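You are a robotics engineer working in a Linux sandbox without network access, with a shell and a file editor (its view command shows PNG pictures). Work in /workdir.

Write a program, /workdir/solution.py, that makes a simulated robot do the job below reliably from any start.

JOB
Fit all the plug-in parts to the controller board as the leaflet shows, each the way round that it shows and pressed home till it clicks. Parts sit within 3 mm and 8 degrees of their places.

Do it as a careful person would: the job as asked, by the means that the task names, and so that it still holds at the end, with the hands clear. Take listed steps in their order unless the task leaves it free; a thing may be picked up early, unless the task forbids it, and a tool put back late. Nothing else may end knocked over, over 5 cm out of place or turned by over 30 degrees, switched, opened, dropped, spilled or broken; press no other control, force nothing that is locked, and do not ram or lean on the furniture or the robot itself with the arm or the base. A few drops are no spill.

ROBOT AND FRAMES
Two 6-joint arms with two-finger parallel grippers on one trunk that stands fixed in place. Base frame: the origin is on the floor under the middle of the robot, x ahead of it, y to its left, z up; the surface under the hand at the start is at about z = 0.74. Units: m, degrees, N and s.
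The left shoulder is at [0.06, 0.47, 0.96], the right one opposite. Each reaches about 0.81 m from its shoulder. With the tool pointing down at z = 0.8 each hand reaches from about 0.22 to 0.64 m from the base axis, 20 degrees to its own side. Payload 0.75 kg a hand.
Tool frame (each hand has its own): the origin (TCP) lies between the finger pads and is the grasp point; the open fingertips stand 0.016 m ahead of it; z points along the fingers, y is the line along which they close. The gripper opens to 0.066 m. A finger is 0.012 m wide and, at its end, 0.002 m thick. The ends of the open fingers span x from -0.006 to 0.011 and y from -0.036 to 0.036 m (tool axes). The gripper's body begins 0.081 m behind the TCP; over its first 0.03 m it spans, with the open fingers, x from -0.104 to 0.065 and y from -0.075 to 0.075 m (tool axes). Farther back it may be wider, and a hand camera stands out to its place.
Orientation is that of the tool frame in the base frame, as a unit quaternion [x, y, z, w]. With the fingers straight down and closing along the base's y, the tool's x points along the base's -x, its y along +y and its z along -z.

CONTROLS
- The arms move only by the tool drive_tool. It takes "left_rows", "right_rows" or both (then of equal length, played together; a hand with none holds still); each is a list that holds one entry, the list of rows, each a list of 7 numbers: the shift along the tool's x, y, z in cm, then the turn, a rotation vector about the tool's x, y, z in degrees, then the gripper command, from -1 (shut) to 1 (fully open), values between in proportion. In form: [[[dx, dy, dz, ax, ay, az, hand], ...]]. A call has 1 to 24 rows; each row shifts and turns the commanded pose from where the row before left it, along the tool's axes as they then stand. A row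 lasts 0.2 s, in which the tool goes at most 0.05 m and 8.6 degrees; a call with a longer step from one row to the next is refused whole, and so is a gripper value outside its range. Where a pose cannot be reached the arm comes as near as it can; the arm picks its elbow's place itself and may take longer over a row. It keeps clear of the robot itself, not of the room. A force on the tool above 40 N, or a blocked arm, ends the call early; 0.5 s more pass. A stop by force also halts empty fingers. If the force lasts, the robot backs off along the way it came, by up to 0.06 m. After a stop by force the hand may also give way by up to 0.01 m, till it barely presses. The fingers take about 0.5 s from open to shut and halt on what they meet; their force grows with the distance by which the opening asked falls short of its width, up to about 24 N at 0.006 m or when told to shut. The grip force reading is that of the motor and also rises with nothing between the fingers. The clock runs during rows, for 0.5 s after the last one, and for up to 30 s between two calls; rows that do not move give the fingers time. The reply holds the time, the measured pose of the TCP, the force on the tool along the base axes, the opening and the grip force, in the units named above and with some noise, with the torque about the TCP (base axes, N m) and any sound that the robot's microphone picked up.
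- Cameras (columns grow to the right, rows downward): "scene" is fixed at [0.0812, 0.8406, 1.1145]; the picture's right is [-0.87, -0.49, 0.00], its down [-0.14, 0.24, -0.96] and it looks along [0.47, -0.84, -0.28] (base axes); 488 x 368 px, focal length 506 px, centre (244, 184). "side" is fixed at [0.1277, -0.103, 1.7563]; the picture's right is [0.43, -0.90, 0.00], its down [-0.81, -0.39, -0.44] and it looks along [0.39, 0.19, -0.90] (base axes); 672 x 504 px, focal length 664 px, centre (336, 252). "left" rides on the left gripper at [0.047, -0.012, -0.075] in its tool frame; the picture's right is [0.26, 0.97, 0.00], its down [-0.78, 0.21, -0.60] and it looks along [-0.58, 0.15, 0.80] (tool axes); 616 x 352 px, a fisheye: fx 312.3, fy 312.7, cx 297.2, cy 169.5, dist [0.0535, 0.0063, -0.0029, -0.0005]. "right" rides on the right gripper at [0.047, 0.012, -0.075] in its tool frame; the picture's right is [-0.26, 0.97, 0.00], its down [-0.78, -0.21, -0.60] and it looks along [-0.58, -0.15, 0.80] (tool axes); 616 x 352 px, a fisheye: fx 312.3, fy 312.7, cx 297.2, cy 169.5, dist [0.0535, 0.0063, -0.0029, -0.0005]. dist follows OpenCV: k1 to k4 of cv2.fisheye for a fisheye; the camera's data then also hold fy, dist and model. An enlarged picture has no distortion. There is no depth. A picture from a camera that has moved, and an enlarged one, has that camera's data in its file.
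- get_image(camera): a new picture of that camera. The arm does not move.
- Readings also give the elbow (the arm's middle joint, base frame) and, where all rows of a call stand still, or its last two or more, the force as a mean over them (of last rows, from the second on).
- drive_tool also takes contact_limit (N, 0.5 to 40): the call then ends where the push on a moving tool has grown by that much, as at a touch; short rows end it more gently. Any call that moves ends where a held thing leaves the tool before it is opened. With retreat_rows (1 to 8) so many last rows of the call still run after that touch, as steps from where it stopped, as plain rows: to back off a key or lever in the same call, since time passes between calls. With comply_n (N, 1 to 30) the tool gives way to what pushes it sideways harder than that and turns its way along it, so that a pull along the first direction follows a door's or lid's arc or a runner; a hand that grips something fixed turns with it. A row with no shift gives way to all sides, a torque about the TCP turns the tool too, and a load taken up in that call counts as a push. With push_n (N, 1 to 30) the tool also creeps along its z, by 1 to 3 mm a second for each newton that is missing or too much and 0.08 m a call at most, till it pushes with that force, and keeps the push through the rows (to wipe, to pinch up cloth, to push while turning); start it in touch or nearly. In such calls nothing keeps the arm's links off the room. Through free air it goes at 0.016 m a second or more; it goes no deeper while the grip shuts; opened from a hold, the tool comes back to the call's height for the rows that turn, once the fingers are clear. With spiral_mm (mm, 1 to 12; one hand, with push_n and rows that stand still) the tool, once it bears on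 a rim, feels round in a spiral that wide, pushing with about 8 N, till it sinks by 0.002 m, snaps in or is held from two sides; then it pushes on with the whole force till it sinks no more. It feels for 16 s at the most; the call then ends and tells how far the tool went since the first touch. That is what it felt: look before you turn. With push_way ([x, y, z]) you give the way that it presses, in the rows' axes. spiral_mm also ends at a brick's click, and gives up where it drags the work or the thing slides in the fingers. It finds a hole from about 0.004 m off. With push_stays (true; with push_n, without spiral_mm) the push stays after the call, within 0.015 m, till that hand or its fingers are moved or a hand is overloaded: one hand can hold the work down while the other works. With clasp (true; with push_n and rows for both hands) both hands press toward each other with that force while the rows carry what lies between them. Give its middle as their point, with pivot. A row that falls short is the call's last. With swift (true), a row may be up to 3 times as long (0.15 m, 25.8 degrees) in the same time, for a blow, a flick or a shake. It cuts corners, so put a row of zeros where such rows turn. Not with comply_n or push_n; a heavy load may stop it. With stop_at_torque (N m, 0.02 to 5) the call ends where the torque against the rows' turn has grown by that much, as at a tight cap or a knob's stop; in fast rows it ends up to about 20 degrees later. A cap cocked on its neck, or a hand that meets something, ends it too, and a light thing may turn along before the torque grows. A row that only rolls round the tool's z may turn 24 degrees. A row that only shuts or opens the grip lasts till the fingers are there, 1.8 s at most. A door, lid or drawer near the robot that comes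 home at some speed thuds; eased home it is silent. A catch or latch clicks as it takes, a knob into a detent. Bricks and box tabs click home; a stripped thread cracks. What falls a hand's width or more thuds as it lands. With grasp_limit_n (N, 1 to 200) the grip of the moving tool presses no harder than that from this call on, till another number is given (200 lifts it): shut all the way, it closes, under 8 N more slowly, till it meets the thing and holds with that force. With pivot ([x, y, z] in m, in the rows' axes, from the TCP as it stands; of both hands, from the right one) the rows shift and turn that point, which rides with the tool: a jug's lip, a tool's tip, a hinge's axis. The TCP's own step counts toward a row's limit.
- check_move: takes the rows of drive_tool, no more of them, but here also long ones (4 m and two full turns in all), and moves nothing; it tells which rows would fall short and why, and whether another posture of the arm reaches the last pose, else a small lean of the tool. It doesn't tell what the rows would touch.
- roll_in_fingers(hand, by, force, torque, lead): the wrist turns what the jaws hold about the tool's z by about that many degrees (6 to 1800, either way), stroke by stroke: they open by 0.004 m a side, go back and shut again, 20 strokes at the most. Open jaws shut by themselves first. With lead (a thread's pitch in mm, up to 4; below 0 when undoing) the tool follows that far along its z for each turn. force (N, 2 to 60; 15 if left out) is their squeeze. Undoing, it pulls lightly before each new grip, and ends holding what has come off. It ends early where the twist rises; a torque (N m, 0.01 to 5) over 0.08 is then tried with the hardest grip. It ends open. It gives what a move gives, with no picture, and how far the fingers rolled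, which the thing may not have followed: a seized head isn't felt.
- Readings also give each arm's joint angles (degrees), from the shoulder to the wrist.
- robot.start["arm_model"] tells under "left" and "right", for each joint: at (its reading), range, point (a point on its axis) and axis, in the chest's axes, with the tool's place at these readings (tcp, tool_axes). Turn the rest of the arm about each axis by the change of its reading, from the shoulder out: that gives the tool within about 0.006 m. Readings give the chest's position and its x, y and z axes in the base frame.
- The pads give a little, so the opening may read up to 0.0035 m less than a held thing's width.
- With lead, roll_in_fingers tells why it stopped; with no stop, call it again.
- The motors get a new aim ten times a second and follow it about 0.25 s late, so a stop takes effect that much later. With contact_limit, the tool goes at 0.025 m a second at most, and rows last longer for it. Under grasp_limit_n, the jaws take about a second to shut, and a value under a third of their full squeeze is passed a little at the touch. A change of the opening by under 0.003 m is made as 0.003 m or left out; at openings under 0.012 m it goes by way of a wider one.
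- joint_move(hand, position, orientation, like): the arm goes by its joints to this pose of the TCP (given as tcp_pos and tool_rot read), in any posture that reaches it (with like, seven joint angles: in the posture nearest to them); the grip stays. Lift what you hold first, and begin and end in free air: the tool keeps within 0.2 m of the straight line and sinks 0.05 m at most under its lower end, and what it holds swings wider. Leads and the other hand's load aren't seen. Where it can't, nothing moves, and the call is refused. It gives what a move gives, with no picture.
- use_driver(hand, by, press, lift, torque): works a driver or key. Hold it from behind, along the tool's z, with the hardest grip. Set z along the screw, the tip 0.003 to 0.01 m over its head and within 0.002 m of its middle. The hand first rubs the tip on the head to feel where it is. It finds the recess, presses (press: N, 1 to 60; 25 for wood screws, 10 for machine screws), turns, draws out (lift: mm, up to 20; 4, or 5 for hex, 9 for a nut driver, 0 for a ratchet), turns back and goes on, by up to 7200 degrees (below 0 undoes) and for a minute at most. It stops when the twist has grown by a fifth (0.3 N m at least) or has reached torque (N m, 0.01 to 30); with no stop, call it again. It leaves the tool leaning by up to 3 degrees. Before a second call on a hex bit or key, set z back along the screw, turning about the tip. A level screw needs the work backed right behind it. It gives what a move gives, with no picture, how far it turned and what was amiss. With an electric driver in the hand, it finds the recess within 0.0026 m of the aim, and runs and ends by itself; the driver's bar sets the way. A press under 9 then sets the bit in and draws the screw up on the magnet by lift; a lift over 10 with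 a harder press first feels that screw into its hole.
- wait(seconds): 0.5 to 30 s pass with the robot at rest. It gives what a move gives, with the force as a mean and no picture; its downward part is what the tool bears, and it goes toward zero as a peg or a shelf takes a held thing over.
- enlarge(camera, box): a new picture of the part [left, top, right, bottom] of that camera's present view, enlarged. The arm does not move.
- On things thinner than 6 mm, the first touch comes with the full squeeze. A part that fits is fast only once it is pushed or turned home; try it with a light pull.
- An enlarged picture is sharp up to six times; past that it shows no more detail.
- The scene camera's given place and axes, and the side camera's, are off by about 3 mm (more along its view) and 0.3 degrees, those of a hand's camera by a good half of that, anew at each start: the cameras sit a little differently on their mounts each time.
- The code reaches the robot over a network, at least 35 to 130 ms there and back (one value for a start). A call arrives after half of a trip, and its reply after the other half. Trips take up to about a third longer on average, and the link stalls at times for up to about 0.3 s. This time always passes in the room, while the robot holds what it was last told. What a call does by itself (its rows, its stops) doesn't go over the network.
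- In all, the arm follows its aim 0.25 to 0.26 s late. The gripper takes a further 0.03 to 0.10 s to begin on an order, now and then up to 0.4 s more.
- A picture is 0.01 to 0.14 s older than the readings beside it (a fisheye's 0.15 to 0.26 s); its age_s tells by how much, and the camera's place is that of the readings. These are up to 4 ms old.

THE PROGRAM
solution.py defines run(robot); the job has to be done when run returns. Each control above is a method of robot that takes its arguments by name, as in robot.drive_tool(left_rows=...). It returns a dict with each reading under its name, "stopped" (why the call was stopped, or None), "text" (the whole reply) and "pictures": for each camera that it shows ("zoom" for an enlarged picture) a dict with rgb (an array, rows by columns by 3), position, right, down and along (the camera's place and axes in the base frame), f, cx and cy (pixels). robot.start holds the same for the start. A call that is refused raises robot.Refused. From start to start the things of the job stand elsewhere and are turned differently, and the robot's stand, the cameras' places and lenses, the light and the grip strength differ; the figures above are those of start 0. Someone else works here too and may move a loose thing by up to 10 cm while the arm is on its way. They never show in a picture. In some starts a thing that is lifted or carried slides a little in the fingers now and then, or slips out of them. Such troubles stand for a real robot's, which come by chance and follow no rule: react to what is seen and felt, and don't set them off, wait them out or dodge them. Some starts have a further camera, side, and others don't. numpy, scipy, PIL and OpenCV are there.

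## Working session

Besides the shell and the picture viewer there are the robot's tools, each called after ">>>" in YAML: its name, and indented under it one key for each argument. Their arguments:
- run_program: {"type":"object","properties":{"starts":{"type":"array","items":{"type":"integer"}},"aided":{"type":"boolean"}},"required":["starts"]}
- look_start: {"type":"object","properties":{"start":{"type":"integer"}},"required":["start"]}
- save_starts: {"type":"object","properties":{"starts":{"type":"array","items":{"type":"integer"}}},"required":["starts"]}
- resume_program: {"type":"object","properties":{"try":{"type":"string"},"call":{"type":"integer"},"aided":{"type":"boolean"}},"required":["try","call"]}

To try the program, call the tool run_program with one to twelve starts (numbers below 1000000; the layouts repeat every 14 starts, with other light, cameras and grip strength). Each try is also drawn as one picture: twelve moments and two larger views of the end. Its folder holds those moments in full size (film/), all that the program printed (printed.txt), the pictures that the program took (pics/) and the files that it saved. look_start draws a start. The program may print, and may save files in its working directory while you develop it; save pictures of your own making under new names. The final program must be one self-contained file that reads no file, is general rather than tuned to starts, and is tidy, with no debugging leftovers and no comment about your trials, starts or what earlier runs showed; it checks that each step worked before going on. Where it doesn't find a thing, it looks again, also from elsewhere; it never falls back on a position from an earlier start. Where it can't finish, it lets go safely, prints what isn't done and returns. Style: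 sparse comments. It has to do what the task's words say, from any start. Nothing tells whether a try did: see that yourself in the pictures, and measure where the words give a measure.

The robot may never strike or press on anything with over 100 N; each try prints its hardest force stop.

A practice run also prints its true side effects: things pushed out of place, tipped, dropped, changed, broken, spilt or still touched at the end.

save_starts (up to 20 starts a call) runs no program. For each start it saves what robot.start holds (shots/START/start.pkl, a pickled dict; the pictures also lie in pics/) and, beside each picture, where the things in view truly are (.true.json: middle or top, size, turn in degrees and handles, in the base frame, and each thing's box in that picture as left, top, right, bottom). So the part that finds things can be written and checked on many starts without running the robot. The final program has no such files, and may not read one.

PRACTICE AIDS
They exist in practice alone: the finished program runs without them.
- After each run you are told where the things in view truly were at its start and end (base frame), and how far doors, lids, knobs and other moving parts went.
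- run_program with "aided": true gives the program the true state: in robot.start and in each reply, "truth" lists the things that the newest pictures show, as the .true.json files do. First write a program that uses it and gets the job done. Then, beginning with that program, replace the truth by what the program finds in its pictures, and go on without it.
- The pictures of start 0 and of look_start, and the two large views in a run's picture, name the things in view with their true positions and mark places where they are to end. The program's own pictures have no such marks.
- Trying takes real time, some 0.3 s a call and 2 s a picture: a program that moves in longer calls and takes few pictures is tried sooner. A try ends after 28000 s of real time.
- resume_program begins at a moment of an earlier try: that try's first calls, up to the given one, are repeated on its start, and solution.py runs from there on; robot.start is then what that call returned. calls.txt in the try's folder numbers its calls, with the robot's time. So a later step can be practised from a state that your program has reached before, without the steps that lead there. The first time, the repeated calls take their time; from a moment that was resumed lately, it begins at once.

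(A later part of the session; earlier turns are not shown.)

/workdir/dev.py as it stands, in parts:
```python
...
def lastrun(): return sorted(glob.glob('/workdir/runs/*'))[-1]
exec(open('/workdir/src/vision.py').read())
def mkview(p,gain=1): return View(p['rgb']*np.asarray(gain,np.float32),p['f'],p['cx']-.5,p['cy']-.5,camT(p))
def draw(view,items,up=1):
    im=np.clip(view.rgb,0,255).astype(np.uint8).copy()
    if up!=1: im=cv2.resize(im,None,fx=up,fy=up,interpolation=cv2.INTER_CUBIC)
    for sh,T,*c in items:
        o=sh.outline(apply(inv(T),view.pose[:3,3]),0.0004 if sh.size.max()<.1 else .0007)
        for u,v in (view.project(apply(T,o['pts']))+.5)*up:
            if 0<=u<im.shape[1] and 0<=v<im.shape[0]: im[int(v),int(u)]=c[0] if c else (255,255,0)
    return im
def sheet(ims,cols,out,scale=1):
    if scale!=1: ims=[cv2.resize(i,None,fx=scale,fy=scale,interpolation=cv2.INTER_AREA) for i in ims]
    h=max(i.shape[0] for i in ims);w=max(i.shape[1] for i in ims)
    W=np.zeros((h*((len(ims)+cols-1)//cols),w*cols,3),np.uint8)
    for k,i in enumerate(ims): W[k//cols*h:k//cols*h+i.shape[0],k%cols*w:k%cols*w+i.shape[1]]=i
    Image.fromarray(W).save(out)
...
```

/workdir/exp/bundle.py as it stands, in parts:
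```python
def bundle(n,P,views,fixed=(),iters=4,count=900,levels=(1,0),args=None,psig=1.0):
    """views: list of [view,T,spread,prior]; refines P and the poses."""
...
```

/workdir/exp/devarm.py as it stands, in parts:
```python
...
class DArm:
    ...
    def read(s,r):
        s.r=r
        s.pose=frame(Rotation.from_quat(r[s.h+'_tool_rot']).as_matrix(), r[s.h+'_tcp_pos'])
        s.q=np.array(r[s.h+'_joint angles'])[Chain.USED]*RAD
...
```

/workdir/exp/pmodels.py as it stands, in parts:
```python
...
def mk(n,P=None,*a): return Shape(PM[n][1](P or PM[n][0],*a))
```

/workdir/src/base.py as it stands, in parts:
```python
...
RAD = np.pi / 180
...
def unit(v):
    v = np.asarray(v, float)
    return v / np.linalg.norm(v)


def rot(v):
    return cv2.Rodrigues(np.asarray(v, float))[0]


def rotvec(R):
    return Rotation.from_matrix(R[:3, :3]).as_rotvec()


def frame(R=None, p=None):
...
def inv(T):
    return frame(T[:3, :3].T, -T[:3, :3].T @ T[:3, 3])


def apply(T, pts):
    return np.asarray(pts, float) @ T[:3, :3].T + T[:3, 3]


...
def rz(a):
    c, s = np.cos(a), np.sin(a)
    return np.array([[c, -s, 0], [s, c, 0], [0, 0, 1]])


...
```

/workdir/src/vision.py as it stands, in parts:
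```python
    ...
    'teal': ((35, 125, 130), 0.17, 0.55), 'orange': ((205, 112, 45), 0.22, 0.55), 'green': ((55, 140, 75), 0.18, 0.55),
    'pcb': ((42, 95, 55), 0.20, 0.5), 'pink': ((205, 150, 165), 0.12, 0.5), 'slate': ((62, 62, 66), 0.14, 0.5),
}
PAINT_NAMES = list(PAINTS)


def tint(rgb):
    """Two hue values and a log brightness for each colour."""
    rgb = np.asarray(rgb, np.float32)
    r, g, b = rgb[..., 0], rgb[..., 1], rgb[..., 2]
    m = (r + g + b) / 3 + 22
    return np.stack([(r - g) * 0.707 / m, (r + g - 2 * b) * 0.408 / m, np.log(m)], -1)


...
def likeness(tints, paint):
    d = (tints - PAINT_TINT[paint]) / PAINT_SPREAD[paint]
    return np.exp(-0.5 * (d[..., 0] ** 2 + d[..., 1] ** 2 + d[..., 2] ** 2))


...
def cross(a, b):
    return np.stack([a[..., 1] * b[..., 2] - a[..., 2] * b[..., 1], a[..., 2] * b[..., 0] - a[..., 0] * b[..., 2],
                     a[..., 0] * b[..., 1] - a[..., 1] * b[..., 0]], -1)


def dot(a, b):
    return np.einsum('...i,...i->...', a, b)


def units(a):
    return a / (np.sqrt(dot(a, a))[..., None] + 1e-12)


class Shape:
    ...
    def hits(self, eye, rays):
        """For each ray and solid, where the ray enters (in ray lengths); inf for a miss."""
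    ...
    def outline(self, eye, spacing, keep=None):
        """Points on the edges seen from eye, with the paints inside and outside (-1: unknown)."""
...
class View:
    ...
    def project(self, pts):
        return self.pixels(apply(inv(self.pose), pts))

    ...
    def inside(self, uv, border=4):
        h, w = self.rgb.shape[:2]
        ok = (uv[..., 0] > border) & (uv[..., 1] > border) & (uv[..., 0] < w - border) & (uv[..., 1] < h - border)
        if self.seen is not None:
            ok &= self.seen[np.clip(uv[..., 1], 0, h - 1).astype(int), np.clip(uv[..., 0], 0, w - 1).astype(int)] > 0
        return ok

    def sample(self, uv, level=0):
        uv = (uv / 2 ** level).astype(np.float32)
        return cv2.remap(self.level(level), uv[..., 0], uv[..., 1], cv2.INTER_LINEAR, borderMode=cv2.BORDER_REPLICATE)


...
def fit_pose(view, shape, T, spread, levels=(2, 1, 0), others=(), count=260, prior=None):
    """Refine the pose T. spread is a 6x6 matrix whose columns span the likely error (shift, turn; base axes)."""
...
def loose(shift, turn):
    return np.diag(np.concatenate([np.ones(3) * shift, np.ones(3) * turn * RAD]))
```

View /workdir/tmp/a.png

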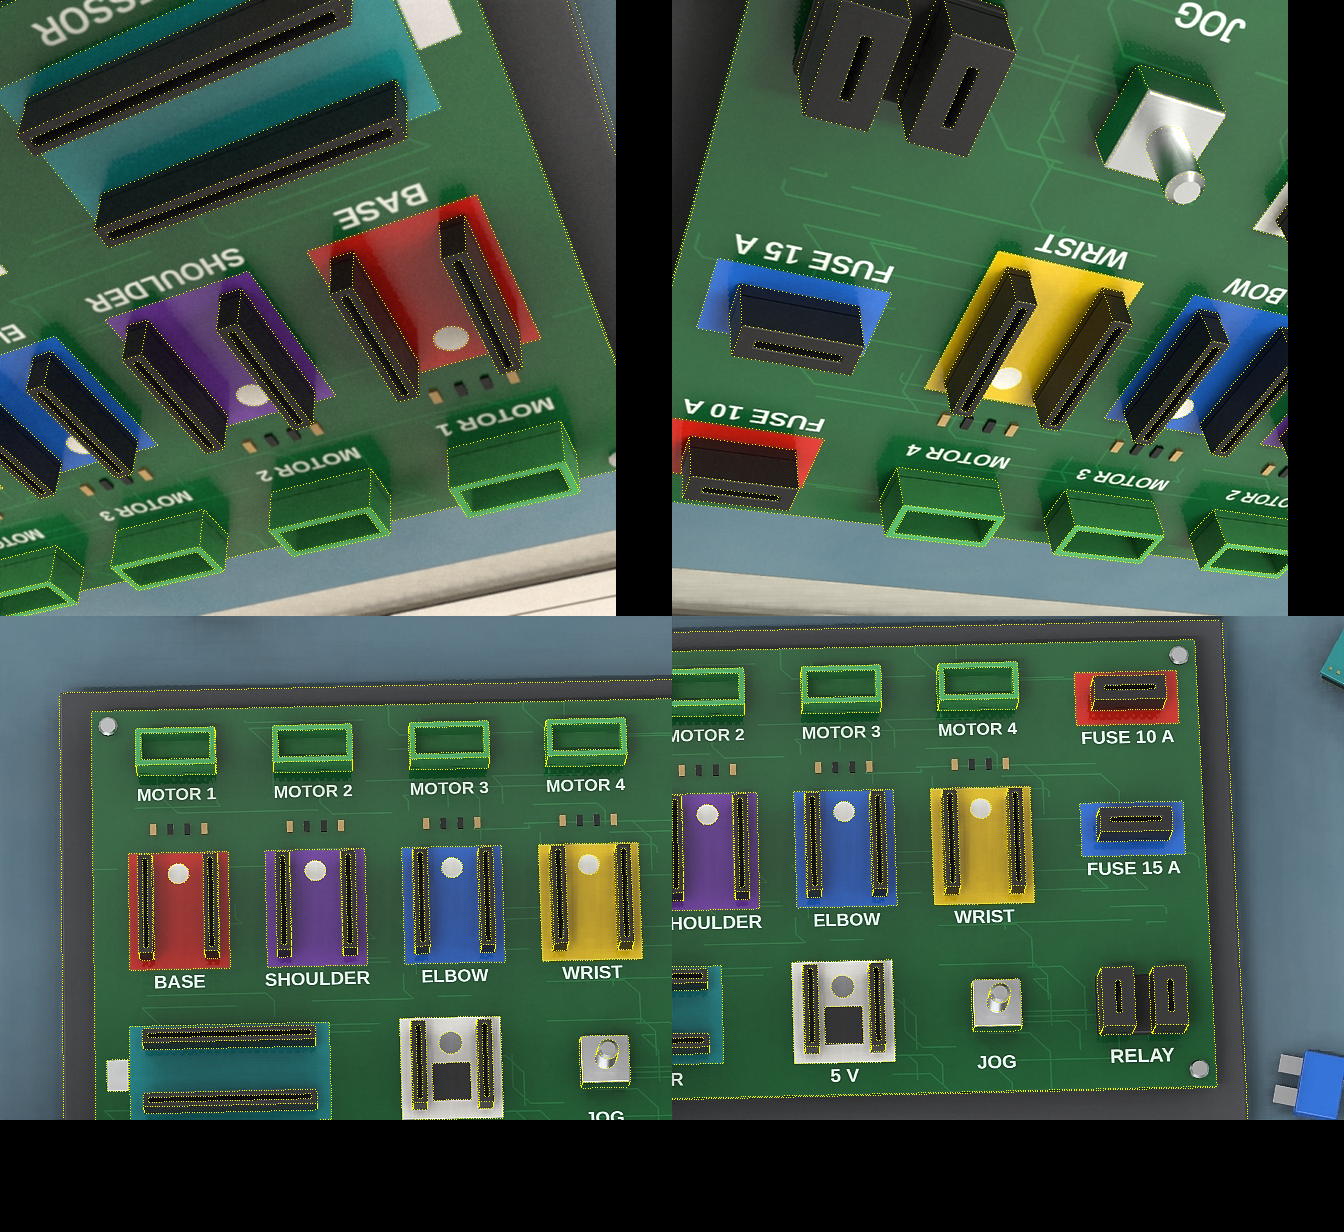

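```bash
cd /workdir
python3 - <<'E'
s=open('/workdir/src/vision.py').read()
s=s.replace("""'slate': ((62, 62, 66), 0.14, 0.5),
""","""'slate': ((62, 62, 66), 0.14, 0.5),
    'hole': ((14, 14, 15), 0.2, 0.4), 'mat': ((85, 113, 133), 0.08, 0.42), 'table': ((160, 160, 157), 0.06, 0.42),
    'wood': ((165, 135, 92), 0.10, 0.45),
""")
open('/workdir/src/vision.py','w').write(s)
E
cat > src/search.py <<'E'


# ---------------------------------------------------------------- finding a part's pose from scratch

def facing(d):
    """Camera axes that look along d."""
    right = unit(np.cross(d, Z if abs(d[2]) < 0.9 else X))
    return np.stack([right, np.cross(d, right), d], 1)


def paint_odds(tints, paint):
    ground = np.max([likeness(tints, PAINT_NAMES.index(n)) for n in ('mat', 'table', 'wood')], 0)
    like = likeness(tints, paint)
    return like / (like + 0.7 * ground + 0.1)


def body_points(shape, eye, pitch):
    """Seen surface points with their paints, and points of a ring around the silhouette."""
    R = facing(unit(shape.middle - eye))
    n = int((np.linalg.norm(shape.size) * 0.55 + 0.003) / pitch)
    grid = np.stack(np.meshgrid(np.arange(-n, n + 1), np.arange(-n, n + 1)), -1) * pitch
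    pts = (shape.middle + grid @ R[:, :2].T).reshape(-1, 3)
    depth = shape.hits(eye, pts - eye)
    first, hit = depth.argmin(1), np.isfinite(depth.min(1))
    mask = hit.reshape(grid.shape[:2]).astype(np.uint8)
    away = cv2.distanceTransform(1 - mask, cv2.DIST_L2, 3).ravel() * pitch
    ring = (away > 0.0013) & (away < 0.0013 + 1.3 * pitch)
    return eye + (pts[hit] - eye) * depth.min(1)[hit, None], shape.paint[first[hit]], pts[ring]


class Finder:
    """Outlines of a shape from all sides, to be tried against a picture."""
    SIDES, TURNS, SCALE, SIZE, RANGE = 260, 30, 1500, 144, 0.13

    def __init__(self, shape):
        self.shape = shape
        self.paints = sorted(set(shape.paint))
        self.main = shape.paint[0]
        rng = np.random.default_rng(0)
        index, axes = [], []
        for i in range(self.SIDES):
            h = 1 - (2 * i + 1) / self.SIDES
            R = facing(np.array([np.sqrt(1 - h * h) * np.cos(i * 2.39996), np.sqrt(1 - h * h) * np.sin(i * 2.39996), h]))
            eye = shape.middle - self.RANGE * R[:, 2]

            def flat(p):
                c = (p - eye) @ R
                return (c[:, 0] + 1j * c[:, 1]) / c[:, 2] * self.RANGE * self.SCALE

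            o = shape.outline(eye, 0.0012)
            pick = self.choose(o['weight'], 72)
            edge = flat(o['pts'][pick])
            run = flat(o['pts'][pick] + 1e-4 * units(shape.e1 - shape.e0)[o['e'][pick]]) - edge
            body, paint, ring = body_points(shape, eye, 0.0013)
            pick = rng.permutation(len(body))[np.arange(44) % len(body)]
            ring = ring[self.choose(np.ones(len(ring)), 24)]
            spots = np.concatenate([edge, flat(body[pick]), flat(ring)])
            for k in range(self.TURNS):
                a = 2 * np.pi * k / self.TURNS
                layer = np.concatenate([np.round((np.angle(run) + a + np.pi / 2) / np.pi * 8) % 8,
                                        8 + np.searchsorted(self.paints, paint[pick]), np.full(24, 8 + len(self.paints))])
                z = spots * np.exp(1j * a) + (1 + 1j) * self.SIZE / 2
                index.append(((layer * self.SIZE + np.round(z.imag)) * self.SIZE + np.round(z.real)).astype(np.int32))
                axes.append(rz(a) @ R.T)
        self.index, self.axes = np.array(index), np.array(axes, np.float32)

    @staticmethod
    def choose(weights, n):
        total = np.cumsum(weights)
        return np.searchsorted(total, (np.arange(n) + 0.5) / n * total[-1])

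    def guesses(self, view, point, allowed=None):
        """Scores and poses of all orientations, for a part whose middle lies near the point."""
        eye = view.pose[:3, 3]
        R = facing(unit(point - eye))
        grid = (np.stack(np.meshgrid(np.arange(self.SIZE), np.arange(self.SIZE)), -1) - self.SIZE / 2) / self.SCALE
        uv = view.project(point + grid @ R[:, :2].T)
        level = int(np.clip(np.log2(view.f / np.linalg.norm(point - eye) / self.SCALE), 0, 3))
        rgb = view.sample(uv, level)
        seen = view.inside(uv)
        gx, gy = cv2.Sobel(rgb, -1, 1, 0) / 4, cv2.Sobel(rgb, -1, 0, 1) / 4
        xx, xy, yy = dot(gx, gx), dot(gx, gy), dot(gy, gy)
        jump = (xx + yy) / (rgb.mean(2) + 50) ** 2
        jump, angle = seen * jump / (jump + 0.15 ** 2), 0.5 * np.arctan2(2 * xy, xx - yy)
        layers = [cv2.GaussianBlur(cv2.dilate((jump * np.cos(angle - k * np.pi / 8) ** 8).astype(np.float32),
                                              np.ones((3, 3))), (0, 0), 0.8) for k in range(8)]
        tints = tint(rgb)
        layers += [np.where(seen, paint_odds(tints, p), 0.4) for p in self.paints]
        layers.append(1 - layers[8 + self.paints.index(self.main)])
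        flat = (np.clip(layers, 0, 1) * 255).astype(np.uint8).ravel()
        moves = np.array([(x, y) for x in range(-10, 11, 2) for y in range(-10, 11, 2) if x * x + y * y <= 100])
        table = np.stack([np.roll(flat, -(y * self.SIZE + x)) for x, y in moves], 1)
        axes = R.astype(np.float32) @ self.axes
        use = np.arange(len(axes)) if allowed is None else np.flatnonzero(allowed(axes))
        score = np.concatenate([table[self.index[use[k:k + 500]]].sum(1, dtype=np.uint16) for k in range(0, len(use), 500)])
        middles = point + moves[score.argmax(1)] / self.SCALE @ R[:, :2].T
        return score.max(1) / 255 / self.index.shape[1], axes[use], middles


def colour_match(view, shape, T):
    """How well the paints of the shape at T agree with the picture, inside and around it."""
    body, paint, ring = body_points(shape, apply(inv(T), view.pose[:3, 3]), 0.0009)
    uv, around = view.project(apply(T, body)), view.project(apply(T, ring))
    ok, free = view.inside(uv), view.inside(around)
    if ok.sum() < 10 or free.sum() < 5:
        return 0.0
    inner = paint_odds(tint(view.sample(uv[ok][None], 1)[0]), paint[ok]).mean()
    leak = paint_odds(tint(view.sample(around[free][None], 1)[0]), shape.paint[0]).mean()
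    return inner - 0.6 * leak
E
cat > tmp/t.py <<'E'
exec(open('dev.py').read()); exec(open('src/search.py').read()); exec(open('exp/pmodels.py').read())
import time
F={}
def getF(n,*a):
    if (n,a) not in F: t0=time.time(); F[n,a]=Finder(mk(n,None,*a)); print('build',n,time.time()-t0)
    return F[n,a]
def locate(v,f,p,K=10):
    sc,ax,mid=f.guesses(v,p); out=[]; used=[]
    for i in np.argsort(-sc)[:400]:
        if any(np.trace(ax[i].T@u)>1+2*np.cos(22*RAD) for u in used): continue
        used.append(ax[i]); R=rot(rotvec(ax[i].astype(float)))
        T=frame(R,mid[i]-R@f.shape.middle)
        T,q,_=fit_pose(v,f.shape,T,loose(.006,15),(2,2,1,1,0),count=140)
        out.append((q+.5*colour_match(v,f.shape,T),q,sc[i],T))
        if len(used)>=K: break
    return sorted(out,key=lambda o:-o[0])
L=[l for l in pickle.load(open('runs/007_start4/log.pkl','rb')) if l['kind']=='pic']
cen=[(340,265),(335,280),(335,285),(295,270),(315,250),(350,275),(285,260),(345,270),(345,250),(285,250),(320,260),(335,270),(290,285),(325,245),(335,280),
     (238,265),(240,265),(195,235),(245,265),(235,265),(175,245),(240,270),(245,260),(225,270),(215,240),(245,245),(150,265),(315,175),(320,205),(160,195),(255,225),(255,210),(150,210)]
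ims=[];out=[]
for l,c in zip(L,cen):
    v=mkview(l['pic']); f=getF(l['tag']); t0=time.time()
    p=v.ground(c,0.76 if l['tag']!='fuse' else 0.744)
    r=locate(v,f,p); T=r[0][3]
    print(l['tag'],'%.2f'%(time.time()-t0),[np.round(x[:3],2).tolist() for x in r[:3]],(apply(T,f.shape.middle)-p)*1000,T[2,:3])
    ims.append(draw(v,[(f.shape,T)])[max(0,c[1]-160):,max(0,c[0]-160):][:320,:320]); out.append((l['tag'],(),l['pic'],T))
pickle.dump(out,open('tmp/fits7.pkl','wb'))
sheet(ims,7,'tmp/a.png',.7)
E
python3 tmp/t.py
```

```text
build driver 0.6192846298217773
driver 0.24 [[0.91, 0.55, 0.72], [0.91, 0.55, 0.77], [0.91, 0.54, 0.8]] [-2.6933 -1.4844  5.1578] [ 0.0068 -0.0175  0.9998]
driver 0.22 [[0.75, 0.41, 0.79], [0.75, 0.41, 0.69], [0.74, 0.4, 0.69]] [-2.9887 -1.022   2.6928] [ 0.0092 -0.0055  0.9999]
driver 0.21 [[0.73, 0.38, 0.67], [0.73, 0.38, 0.78], [0.67, 0.35, 0.72]] [-1.9301  3.6633  4.0148] [ 0.0361 -0.0131  0.9993]
build sink 0.41596508026123047
sink 0.20 [[0.6, 0.45, 0.66], [0.57, 0.42, 0.65], [0.57, 0.42, 0.65]] [0.2194 0.7676 1.3636] [-0.1689 -0.9019 -0.3975]
sink 0.20 [[0.62, 0.49, 0.65], [0.62, 0.49, 0.68], [0.49, 0.38, 0.66]] [-0.379  -0.1524  1.3183] [-0.0014 -0.1128  0.9936]
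sink 0.23 [[0.83, 0.71, 0.65], [0.6, 0.47, 0.63], [0.49, 0.37, 0.63]] [-4.1554  5.6907  3.9611] [-0.0311 -0.0104  0.9995]
build plug 0.46488451957702637
plug 0.18 [[0.98, 0.56, 0.84], [0.98, 0.56, 0.76], [0.96, 0.57, 0.82]] [-0.7875  0.1435  0.3735] [ 0.0022 -0.9861  0.1659]
plug 0.18 [[0.89, 0.51, 0.77], [0.89, 0.5, 0.73], [0.85, 0.46, 0.7]] [-0.6788  0.0967  0.0364] [-0.0024  0.9999  0.0106]
plug 0.18 [[0.87, 0.48, 0.79], [0.87, 0.48, 0.74], [0.83, 0.43, 0.81]] [-2.2743  2.4964  1.6065] [-0.0319  0.9995  0.0079]
sink 0.21 [[0.89, 0.75, 0.67], [0.89, 0.75, 0.66], [0.88, 0.74, 0.66]] [-2.1391  0.4246  3.6448] [-0.0067  0.0147  0.9999]
sink 0.21 [[0.73, 0.6, 0.63], [0.65, 0.51, 0.64], [0.54, 0.41, 0.63]] [-1.1526 -0.1179  1.089 ] [ 0.0088 -0.0053  0.9999]
sink 0.21 [[0.52, 0.38, 0.65], [0.51, 0.39, 0.64], [0.5, 0.37, 0.64]] [ 4.3583 -5.3188 -0.8673] [0.1438 0.9795 0.1411]
plug 0.18 [[0.94, 0.54, 0.74], [0.93, 0.54, 0.79], [0.93, 0.54, 0.76]] [-1.7068  0.7054  1.4763] [0.0031 0.9995 0.0329]
plug 0.17 [[0.86, 0.46, 0.77], [0.86, 0.46, 0.77], [0.6, 0.24, 0.75]] [-0.276   1.2154 -0.6253] [ 0.0162 -0.9997  0.0185]
plug 0.18 [[0.95, 0.55, 0.84], [0.92, 0.51, 0.81], [0.9, 0.55, 0.8]] [-1.026   1.4142  1.335 ] [-0.0217  0.9996  0.0188]
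build cpu 0.927603006362915
cpu 0.33 [[0.72, 0.41, 0.7], [0.72, 0.41, 0.71], [0.5, 0.25, 0.66]] [1.3012 0.84   1.0638] [-0.0495  0.0438  0.9978]
cpu 0.32 [[0.53, 0.22, 0.7], [0.36, 0.11, 0.64], [0.36, 0.13, 0.7]] [3.1058 0.293  0.7749] [ 0.0303 -0.0014  0.9995]
cpu 0.32 [[0.5, 0.22, 0.65], [0.47, 0.2, 0.57], [0.43, 0.21, 0.58]] [ 5.4484  0.0583 -0.641 ] [-0.0689  0.1364  0.9883]
build reg 0.5849802494049072
reg 0.23 [[0.79, 0.53, 0.76], [0.78, 0.52, 0.66], [0.69, 0.48, 0.65]] [-0.7731 -0.9798  3.8954] [0.0284 0.019  0.9994]
reg 0.24 [[0.7, 0.43, 0.64], [0.7, 0.43, 0.64], [0.69, 0.43, 0.64]] [ 0.0264 -0.89    4.3452] [0.0513 0.0242 0.9984]
reg 0.24 [[0.71, 0.43, 0.65], [0.71, 0.43, 0.71], [0.59, 0.35, 0.63]] [ 6.7593 -3.8957 -0.4854] [0.0143 0.0089 0.9999]
build relay 0.44765233993530273
relay 0.17 [[0.79, 0.43, 0.74], [0.78, 0.42, 0.74], [0.75, 0.37, 0.78]] [ 1.6538 -1.6616  2.7234] [-0.0005 -0.9996  0.0276]
relay 0.17 [[0.81, 0.47, 0.79], [0.8, 0.47, 0.78], [0.75, 0.42, 0.82]] [0.6867 3.2503 3.0786] [ 0.0298 -0.9964 -0.0796]
relay 0.18 [[0.95, 0.56, 0.78], [0.94, 0.55, 0.79], [0.89, 0.52, 0.73]] [ 7.4768 -3.5482 -4.1041] [-0.0347 -0.9993  0.0108]
build knob 0.3891184329986572
knob 0.14 [[0.97, 0.63, 0.82], [0.96, 0.63, 0.82], [0.96, 0.62, 0.82]] [ 1.7802  0.2271 -1.7769] [0.0461 0.0205 0.9987]
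knob 0.13 [[1.05, 0.7, 0.87], [1.05, 0.7, 0.87], [1.04, 0.69, 0.86]] [-0.8323 -0.9247  1.4182] [ 0.0648 -0.0227 -0.9976]
knob 0.14 [[0.88, 0.55, 0.79], [0.67, 0.34, 0.8], [0.66, 0.34, 0.79]] [ 7.4485 -5.2053 -4.0396] [ 0.0513 -0.0593  0.9969]
build fuse 0.3867673873901367
fuse 0.16 [[0.94, 0.56, 0.76], [0.94, 0.56, 0.79], [0.93, 0.55, 0.77]] [-0.7931  2.3394 -2.5949] [-0.0234 -0.9974 -0.0678]
fuse 0.15 [[0.72, 0.4, 0.78], [0.71, 0.39, 0.74], [0.7, 0.35, 0.77]] [-0.529   2.9027 -1.1721] [ 0.0058  0.9988 -0.0494]
fuse 0.15 [[0.77, 0.44, 0.73], [0.77, 0.44, 0.74], [0.76, 0.43, 0.73]] [ 7.8959  1.7519 -5.2391] [-0.0139  0.9993 -0.0355]
build stand 0.41733717918395996
stand 0.16 [[1.17, 0.75, 0.83], [1.17, 0.75, 0.83], [1.17, 0.75, 0.82]] [ 2.5559  1.0597 -3.1994] [-0.0159  0.0122 -0.9998]
stand 0.16 [[1.23, 0.82, 0.83], [1.23, 0.82, 0.83], [1.23, 0.82, 0.76]] [ 0.8717  2.9149 -0.3982] [-0.0171  0.0156 -0.9997]
stand 0.16 [[1.2, 0.78, 0.75], [1.19, 0.77, 0.75], [1.11, 0.7, 0.76]] [10.8412 -1.5503 -6.8048] [ 0.0138 -0.0042 -0.9999]
```

View /workdir/tmp/a.png

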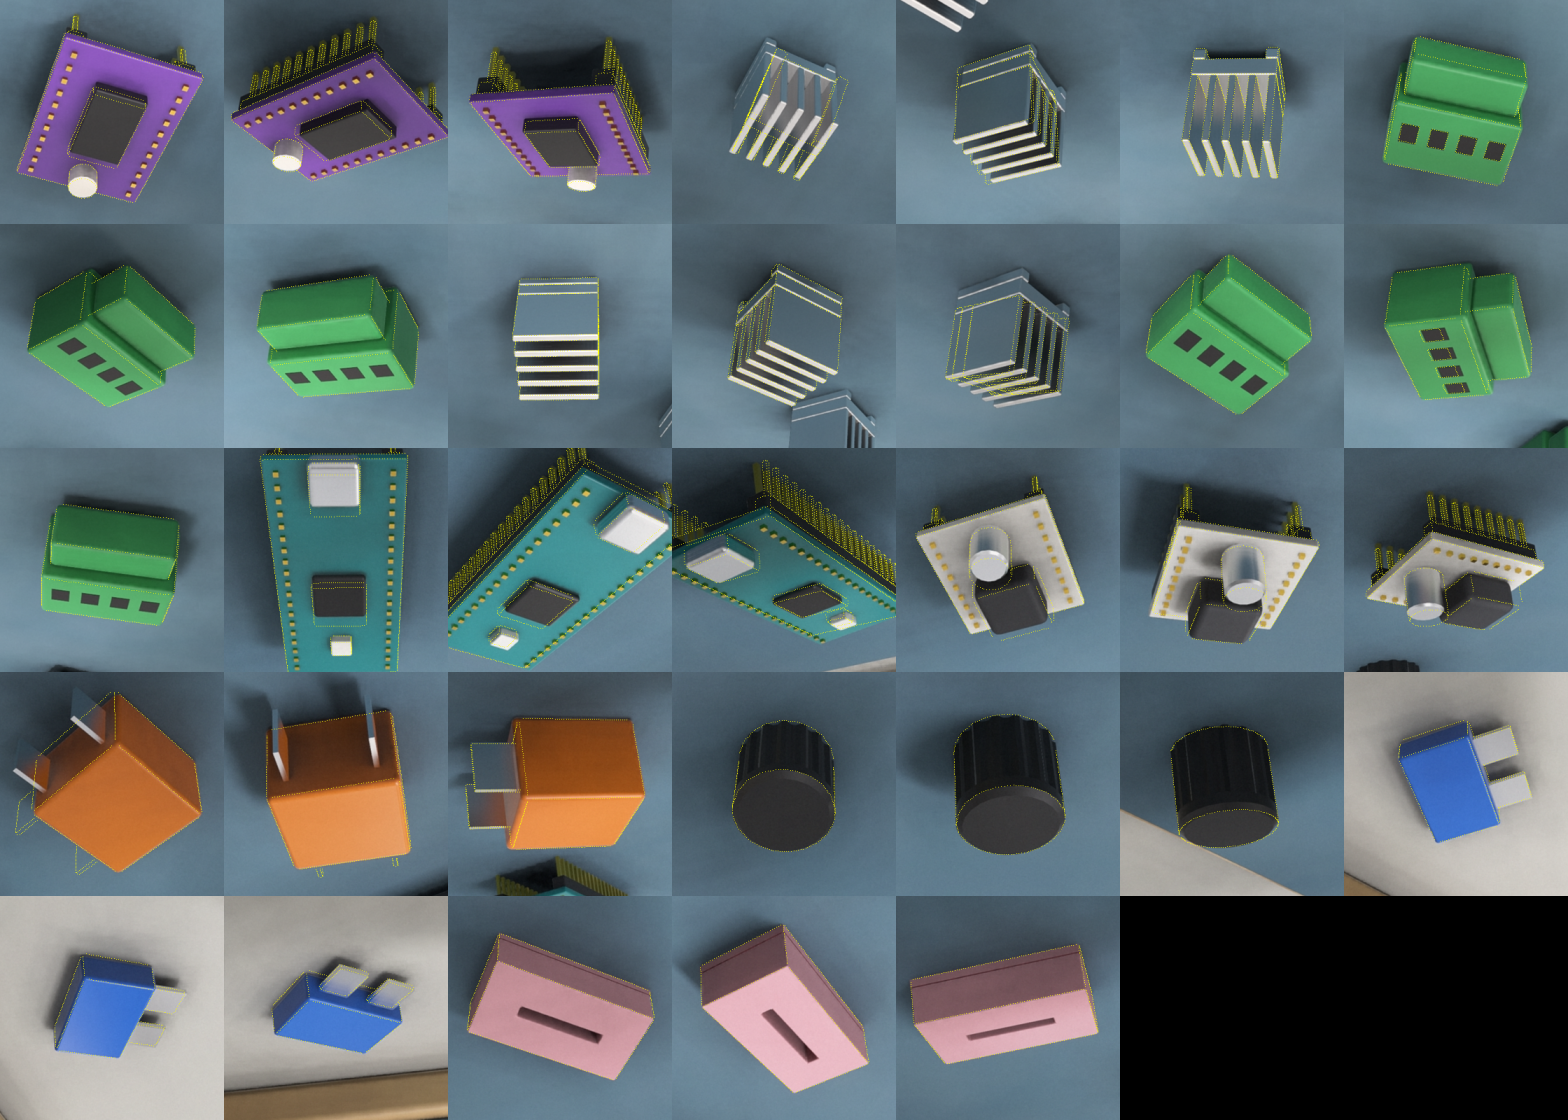

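```bash
cd /workdir && ls && wc -l src/* exp/* dev.py && cat src/base.py
```

```text
__pycache__
dev.py
exp
mk.sh
mont.py
pics
runs
shots
solution.py
src
start0
tmp
  132 src/base.py
  109 src/search.py
  269 src/vision.py
   31 exp/bundle.py
   67 exp/devarm.py
   22 exp/e1.py
    9 exp/e2.py
    9 exp/e3.py
   48 exp/pmodels.py
   40 dev.py
  736 total
import numpy as np
import cv2
from scipy.spatial.transform import Rotation

RAD = np.pi / 180
X, Y, Z = np.eye(3)


def unit(v):
    v = np.asarray(v, float)
    return v / np.linalg.norm(v)


def rot(v):
    return cv2.Rodrigues(np.asarray(v, float))[0]


def rotvec(R):
    return Rotation.from_matrix(R[:3, :3]).as_rotvec()


def frame(R=None, p=None):
    T = np.eye(4)
    if R is not None:
        T[:3, :3] = R
    if p is not None:
        T[:3, 3] = p
    return T


def inv(T):
    return frame(T[:3, :3].T, -T[:3, :3].T @ T[:3, 3])


def apply(T, pts):
    return np.asarray(pts, float) @ T[:3, :3].T + T[:3, 3]


def shifted(T, d):
    return frame(None, d) @ T


def rx(a):
    c, s = np.cos(a), np.sin(a)
    return np.array([[1, 0, 0], [0, c, -s], [0, s, c]])


def ry(a):
    c, s = np.cos(a), np.sin(a)
    return np.array([[c, 0, s], [0, 1, 0], [-s, 0, c]])


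def rz(a):
    c, s = np.cos(a), np.sin(a)
    return np.array([[c, -s, 0], [s, c, 0], [0, 0, 1]])


def wrap(a):
    return (a + np.pi) % (2 * np.pi) - np.pi


def blend(A, B, t):
    R = A[:3, :3] @ rot(t * rotvec(A[:3, :3].T @ B[:3, :3]))
    return frame(R, A[:3, 3] + t * (B[:3, 3] - A[:3, 3]))


def gap(A, B):
    return np.linalg.norm(A[:3, 3] - B[:3, 3]), np.linalg.norm(rotvec(A[:3, :3].T @ B[:3, :3]))


class Chain:
    """Kinematics of one arm; q is waist, shoulder, elbow, forearm roll, wrist pitch, wrist roll."""
    USED = [0, 1, 3, 4, 5, 6]
    TOOL = ry(np.pi / 2)

    def __init__(self, model, chest):
        pts, axes = np.array(model['point']), np.array(model['axis'])
        self.side = np.sign(axes[0][2])
        self.signs = np.array([self.side, 1, 1, self.side, 1, self.side])
        self.limits = np.array(model['range'])[self.USED] * RAD
        self.shoulder = pts[1] + chest
        upper = pts[3] - pts[1]
        self.l1 = np.linalg.norm(upper)
        self.l2 = np.linalg.norm(pts[5] - pts[3])
        self.l3 = np.linalg.norm(np.array(model['tcp']) - pts[5])
        self.bend = np.arccos(upper[2] / self.l1) - model['at'][1] * RAD

    def links(self, q):
        a = q * self.signs
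        R1 = rz(a[0])
        elbow = self.shoulder + self.l1 * (R1 @ ry(a[1] + self.bend))[:, 2]
        R3 = R1 @ ry(a[1] + a[2] - np.pi / 2)
        wrist = elbow + self.l2 * R3[:, 0]
        R = R3 @ rx(a[3]) @ ry(a[4]) @ rx(a[5]) @ self.TOOL
        return elbow, wrist, frame(R, wrist + self.l3 * R[:, 2])

    def fk(self, q):
        return self.links(q)[2]

    def ik(self, T, margin=0.0):
        """All postures for the tool pose T that stay the margin inside the joint ranges."""
        w = T[:3, 3] - self.l3 * T[:3, 2] - self.shoulder
        d = np.linalg.norm(w)
        if not 0.1 < d < self.l1 + self.l2 - 1e-4:
            return []
        waist = np.arctan2(w[1], w[0])
        drop = np.arctan2(np.hypot(w[0], w[1]), w[2])
        upper = drop - np.arccos((self.l1 ** 2 + d * d - self.l2 ** 2) / (2 * self.l1 * d))
        fore = drop + np.arccos((self.l2 ** 2 + d * d - self.l1 ** 2) / (2 * self.l2 * d))
        M = (rz(waist) @ ry(fore - np.pi / 2)).T @ T[:3, :3] @ self.TOOL.T
        found = []
        for s in (1, -1):
            a = [waist, upper - self.bend, fore - upper + self.bend, np.arctan2(s * M[1, 0], -s * M[2, 0]),
                 s * np.arccos(np.clip(M[0, 0], -1, 1)), np.arctan2(s * M[0, 1], s * M[0, 2])]
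            q = np.array(a) * self.signs
            if np.all(q > self.limits[:, 0] + margin) and np.all(q < self.limits[:, 1] - margin):
                found.append(q)
        return found

    def nearest(self, T, like, margin=0.0):
        found = self.ik(T, margin)
        return min(found, key=lambda q: np.abs(q - like).sum()) if found else None

    def jacobian(self, q):
        T = self.fk(q)
        J = np.zeros((6, 6))
        for i in range(6):
            U = self.fk(q + 1e-5 * np.eye(6)[i])
            J[:3, i] = (U[:3, 3] - T[:3, 3]) / 1e-5
            D = U[:3, :3] @ T[:3, :3].T
            J[3:, i] = np.array([D[2, 1], D[0, 2], D[1, 0]]) / 1e-5
        return J
```

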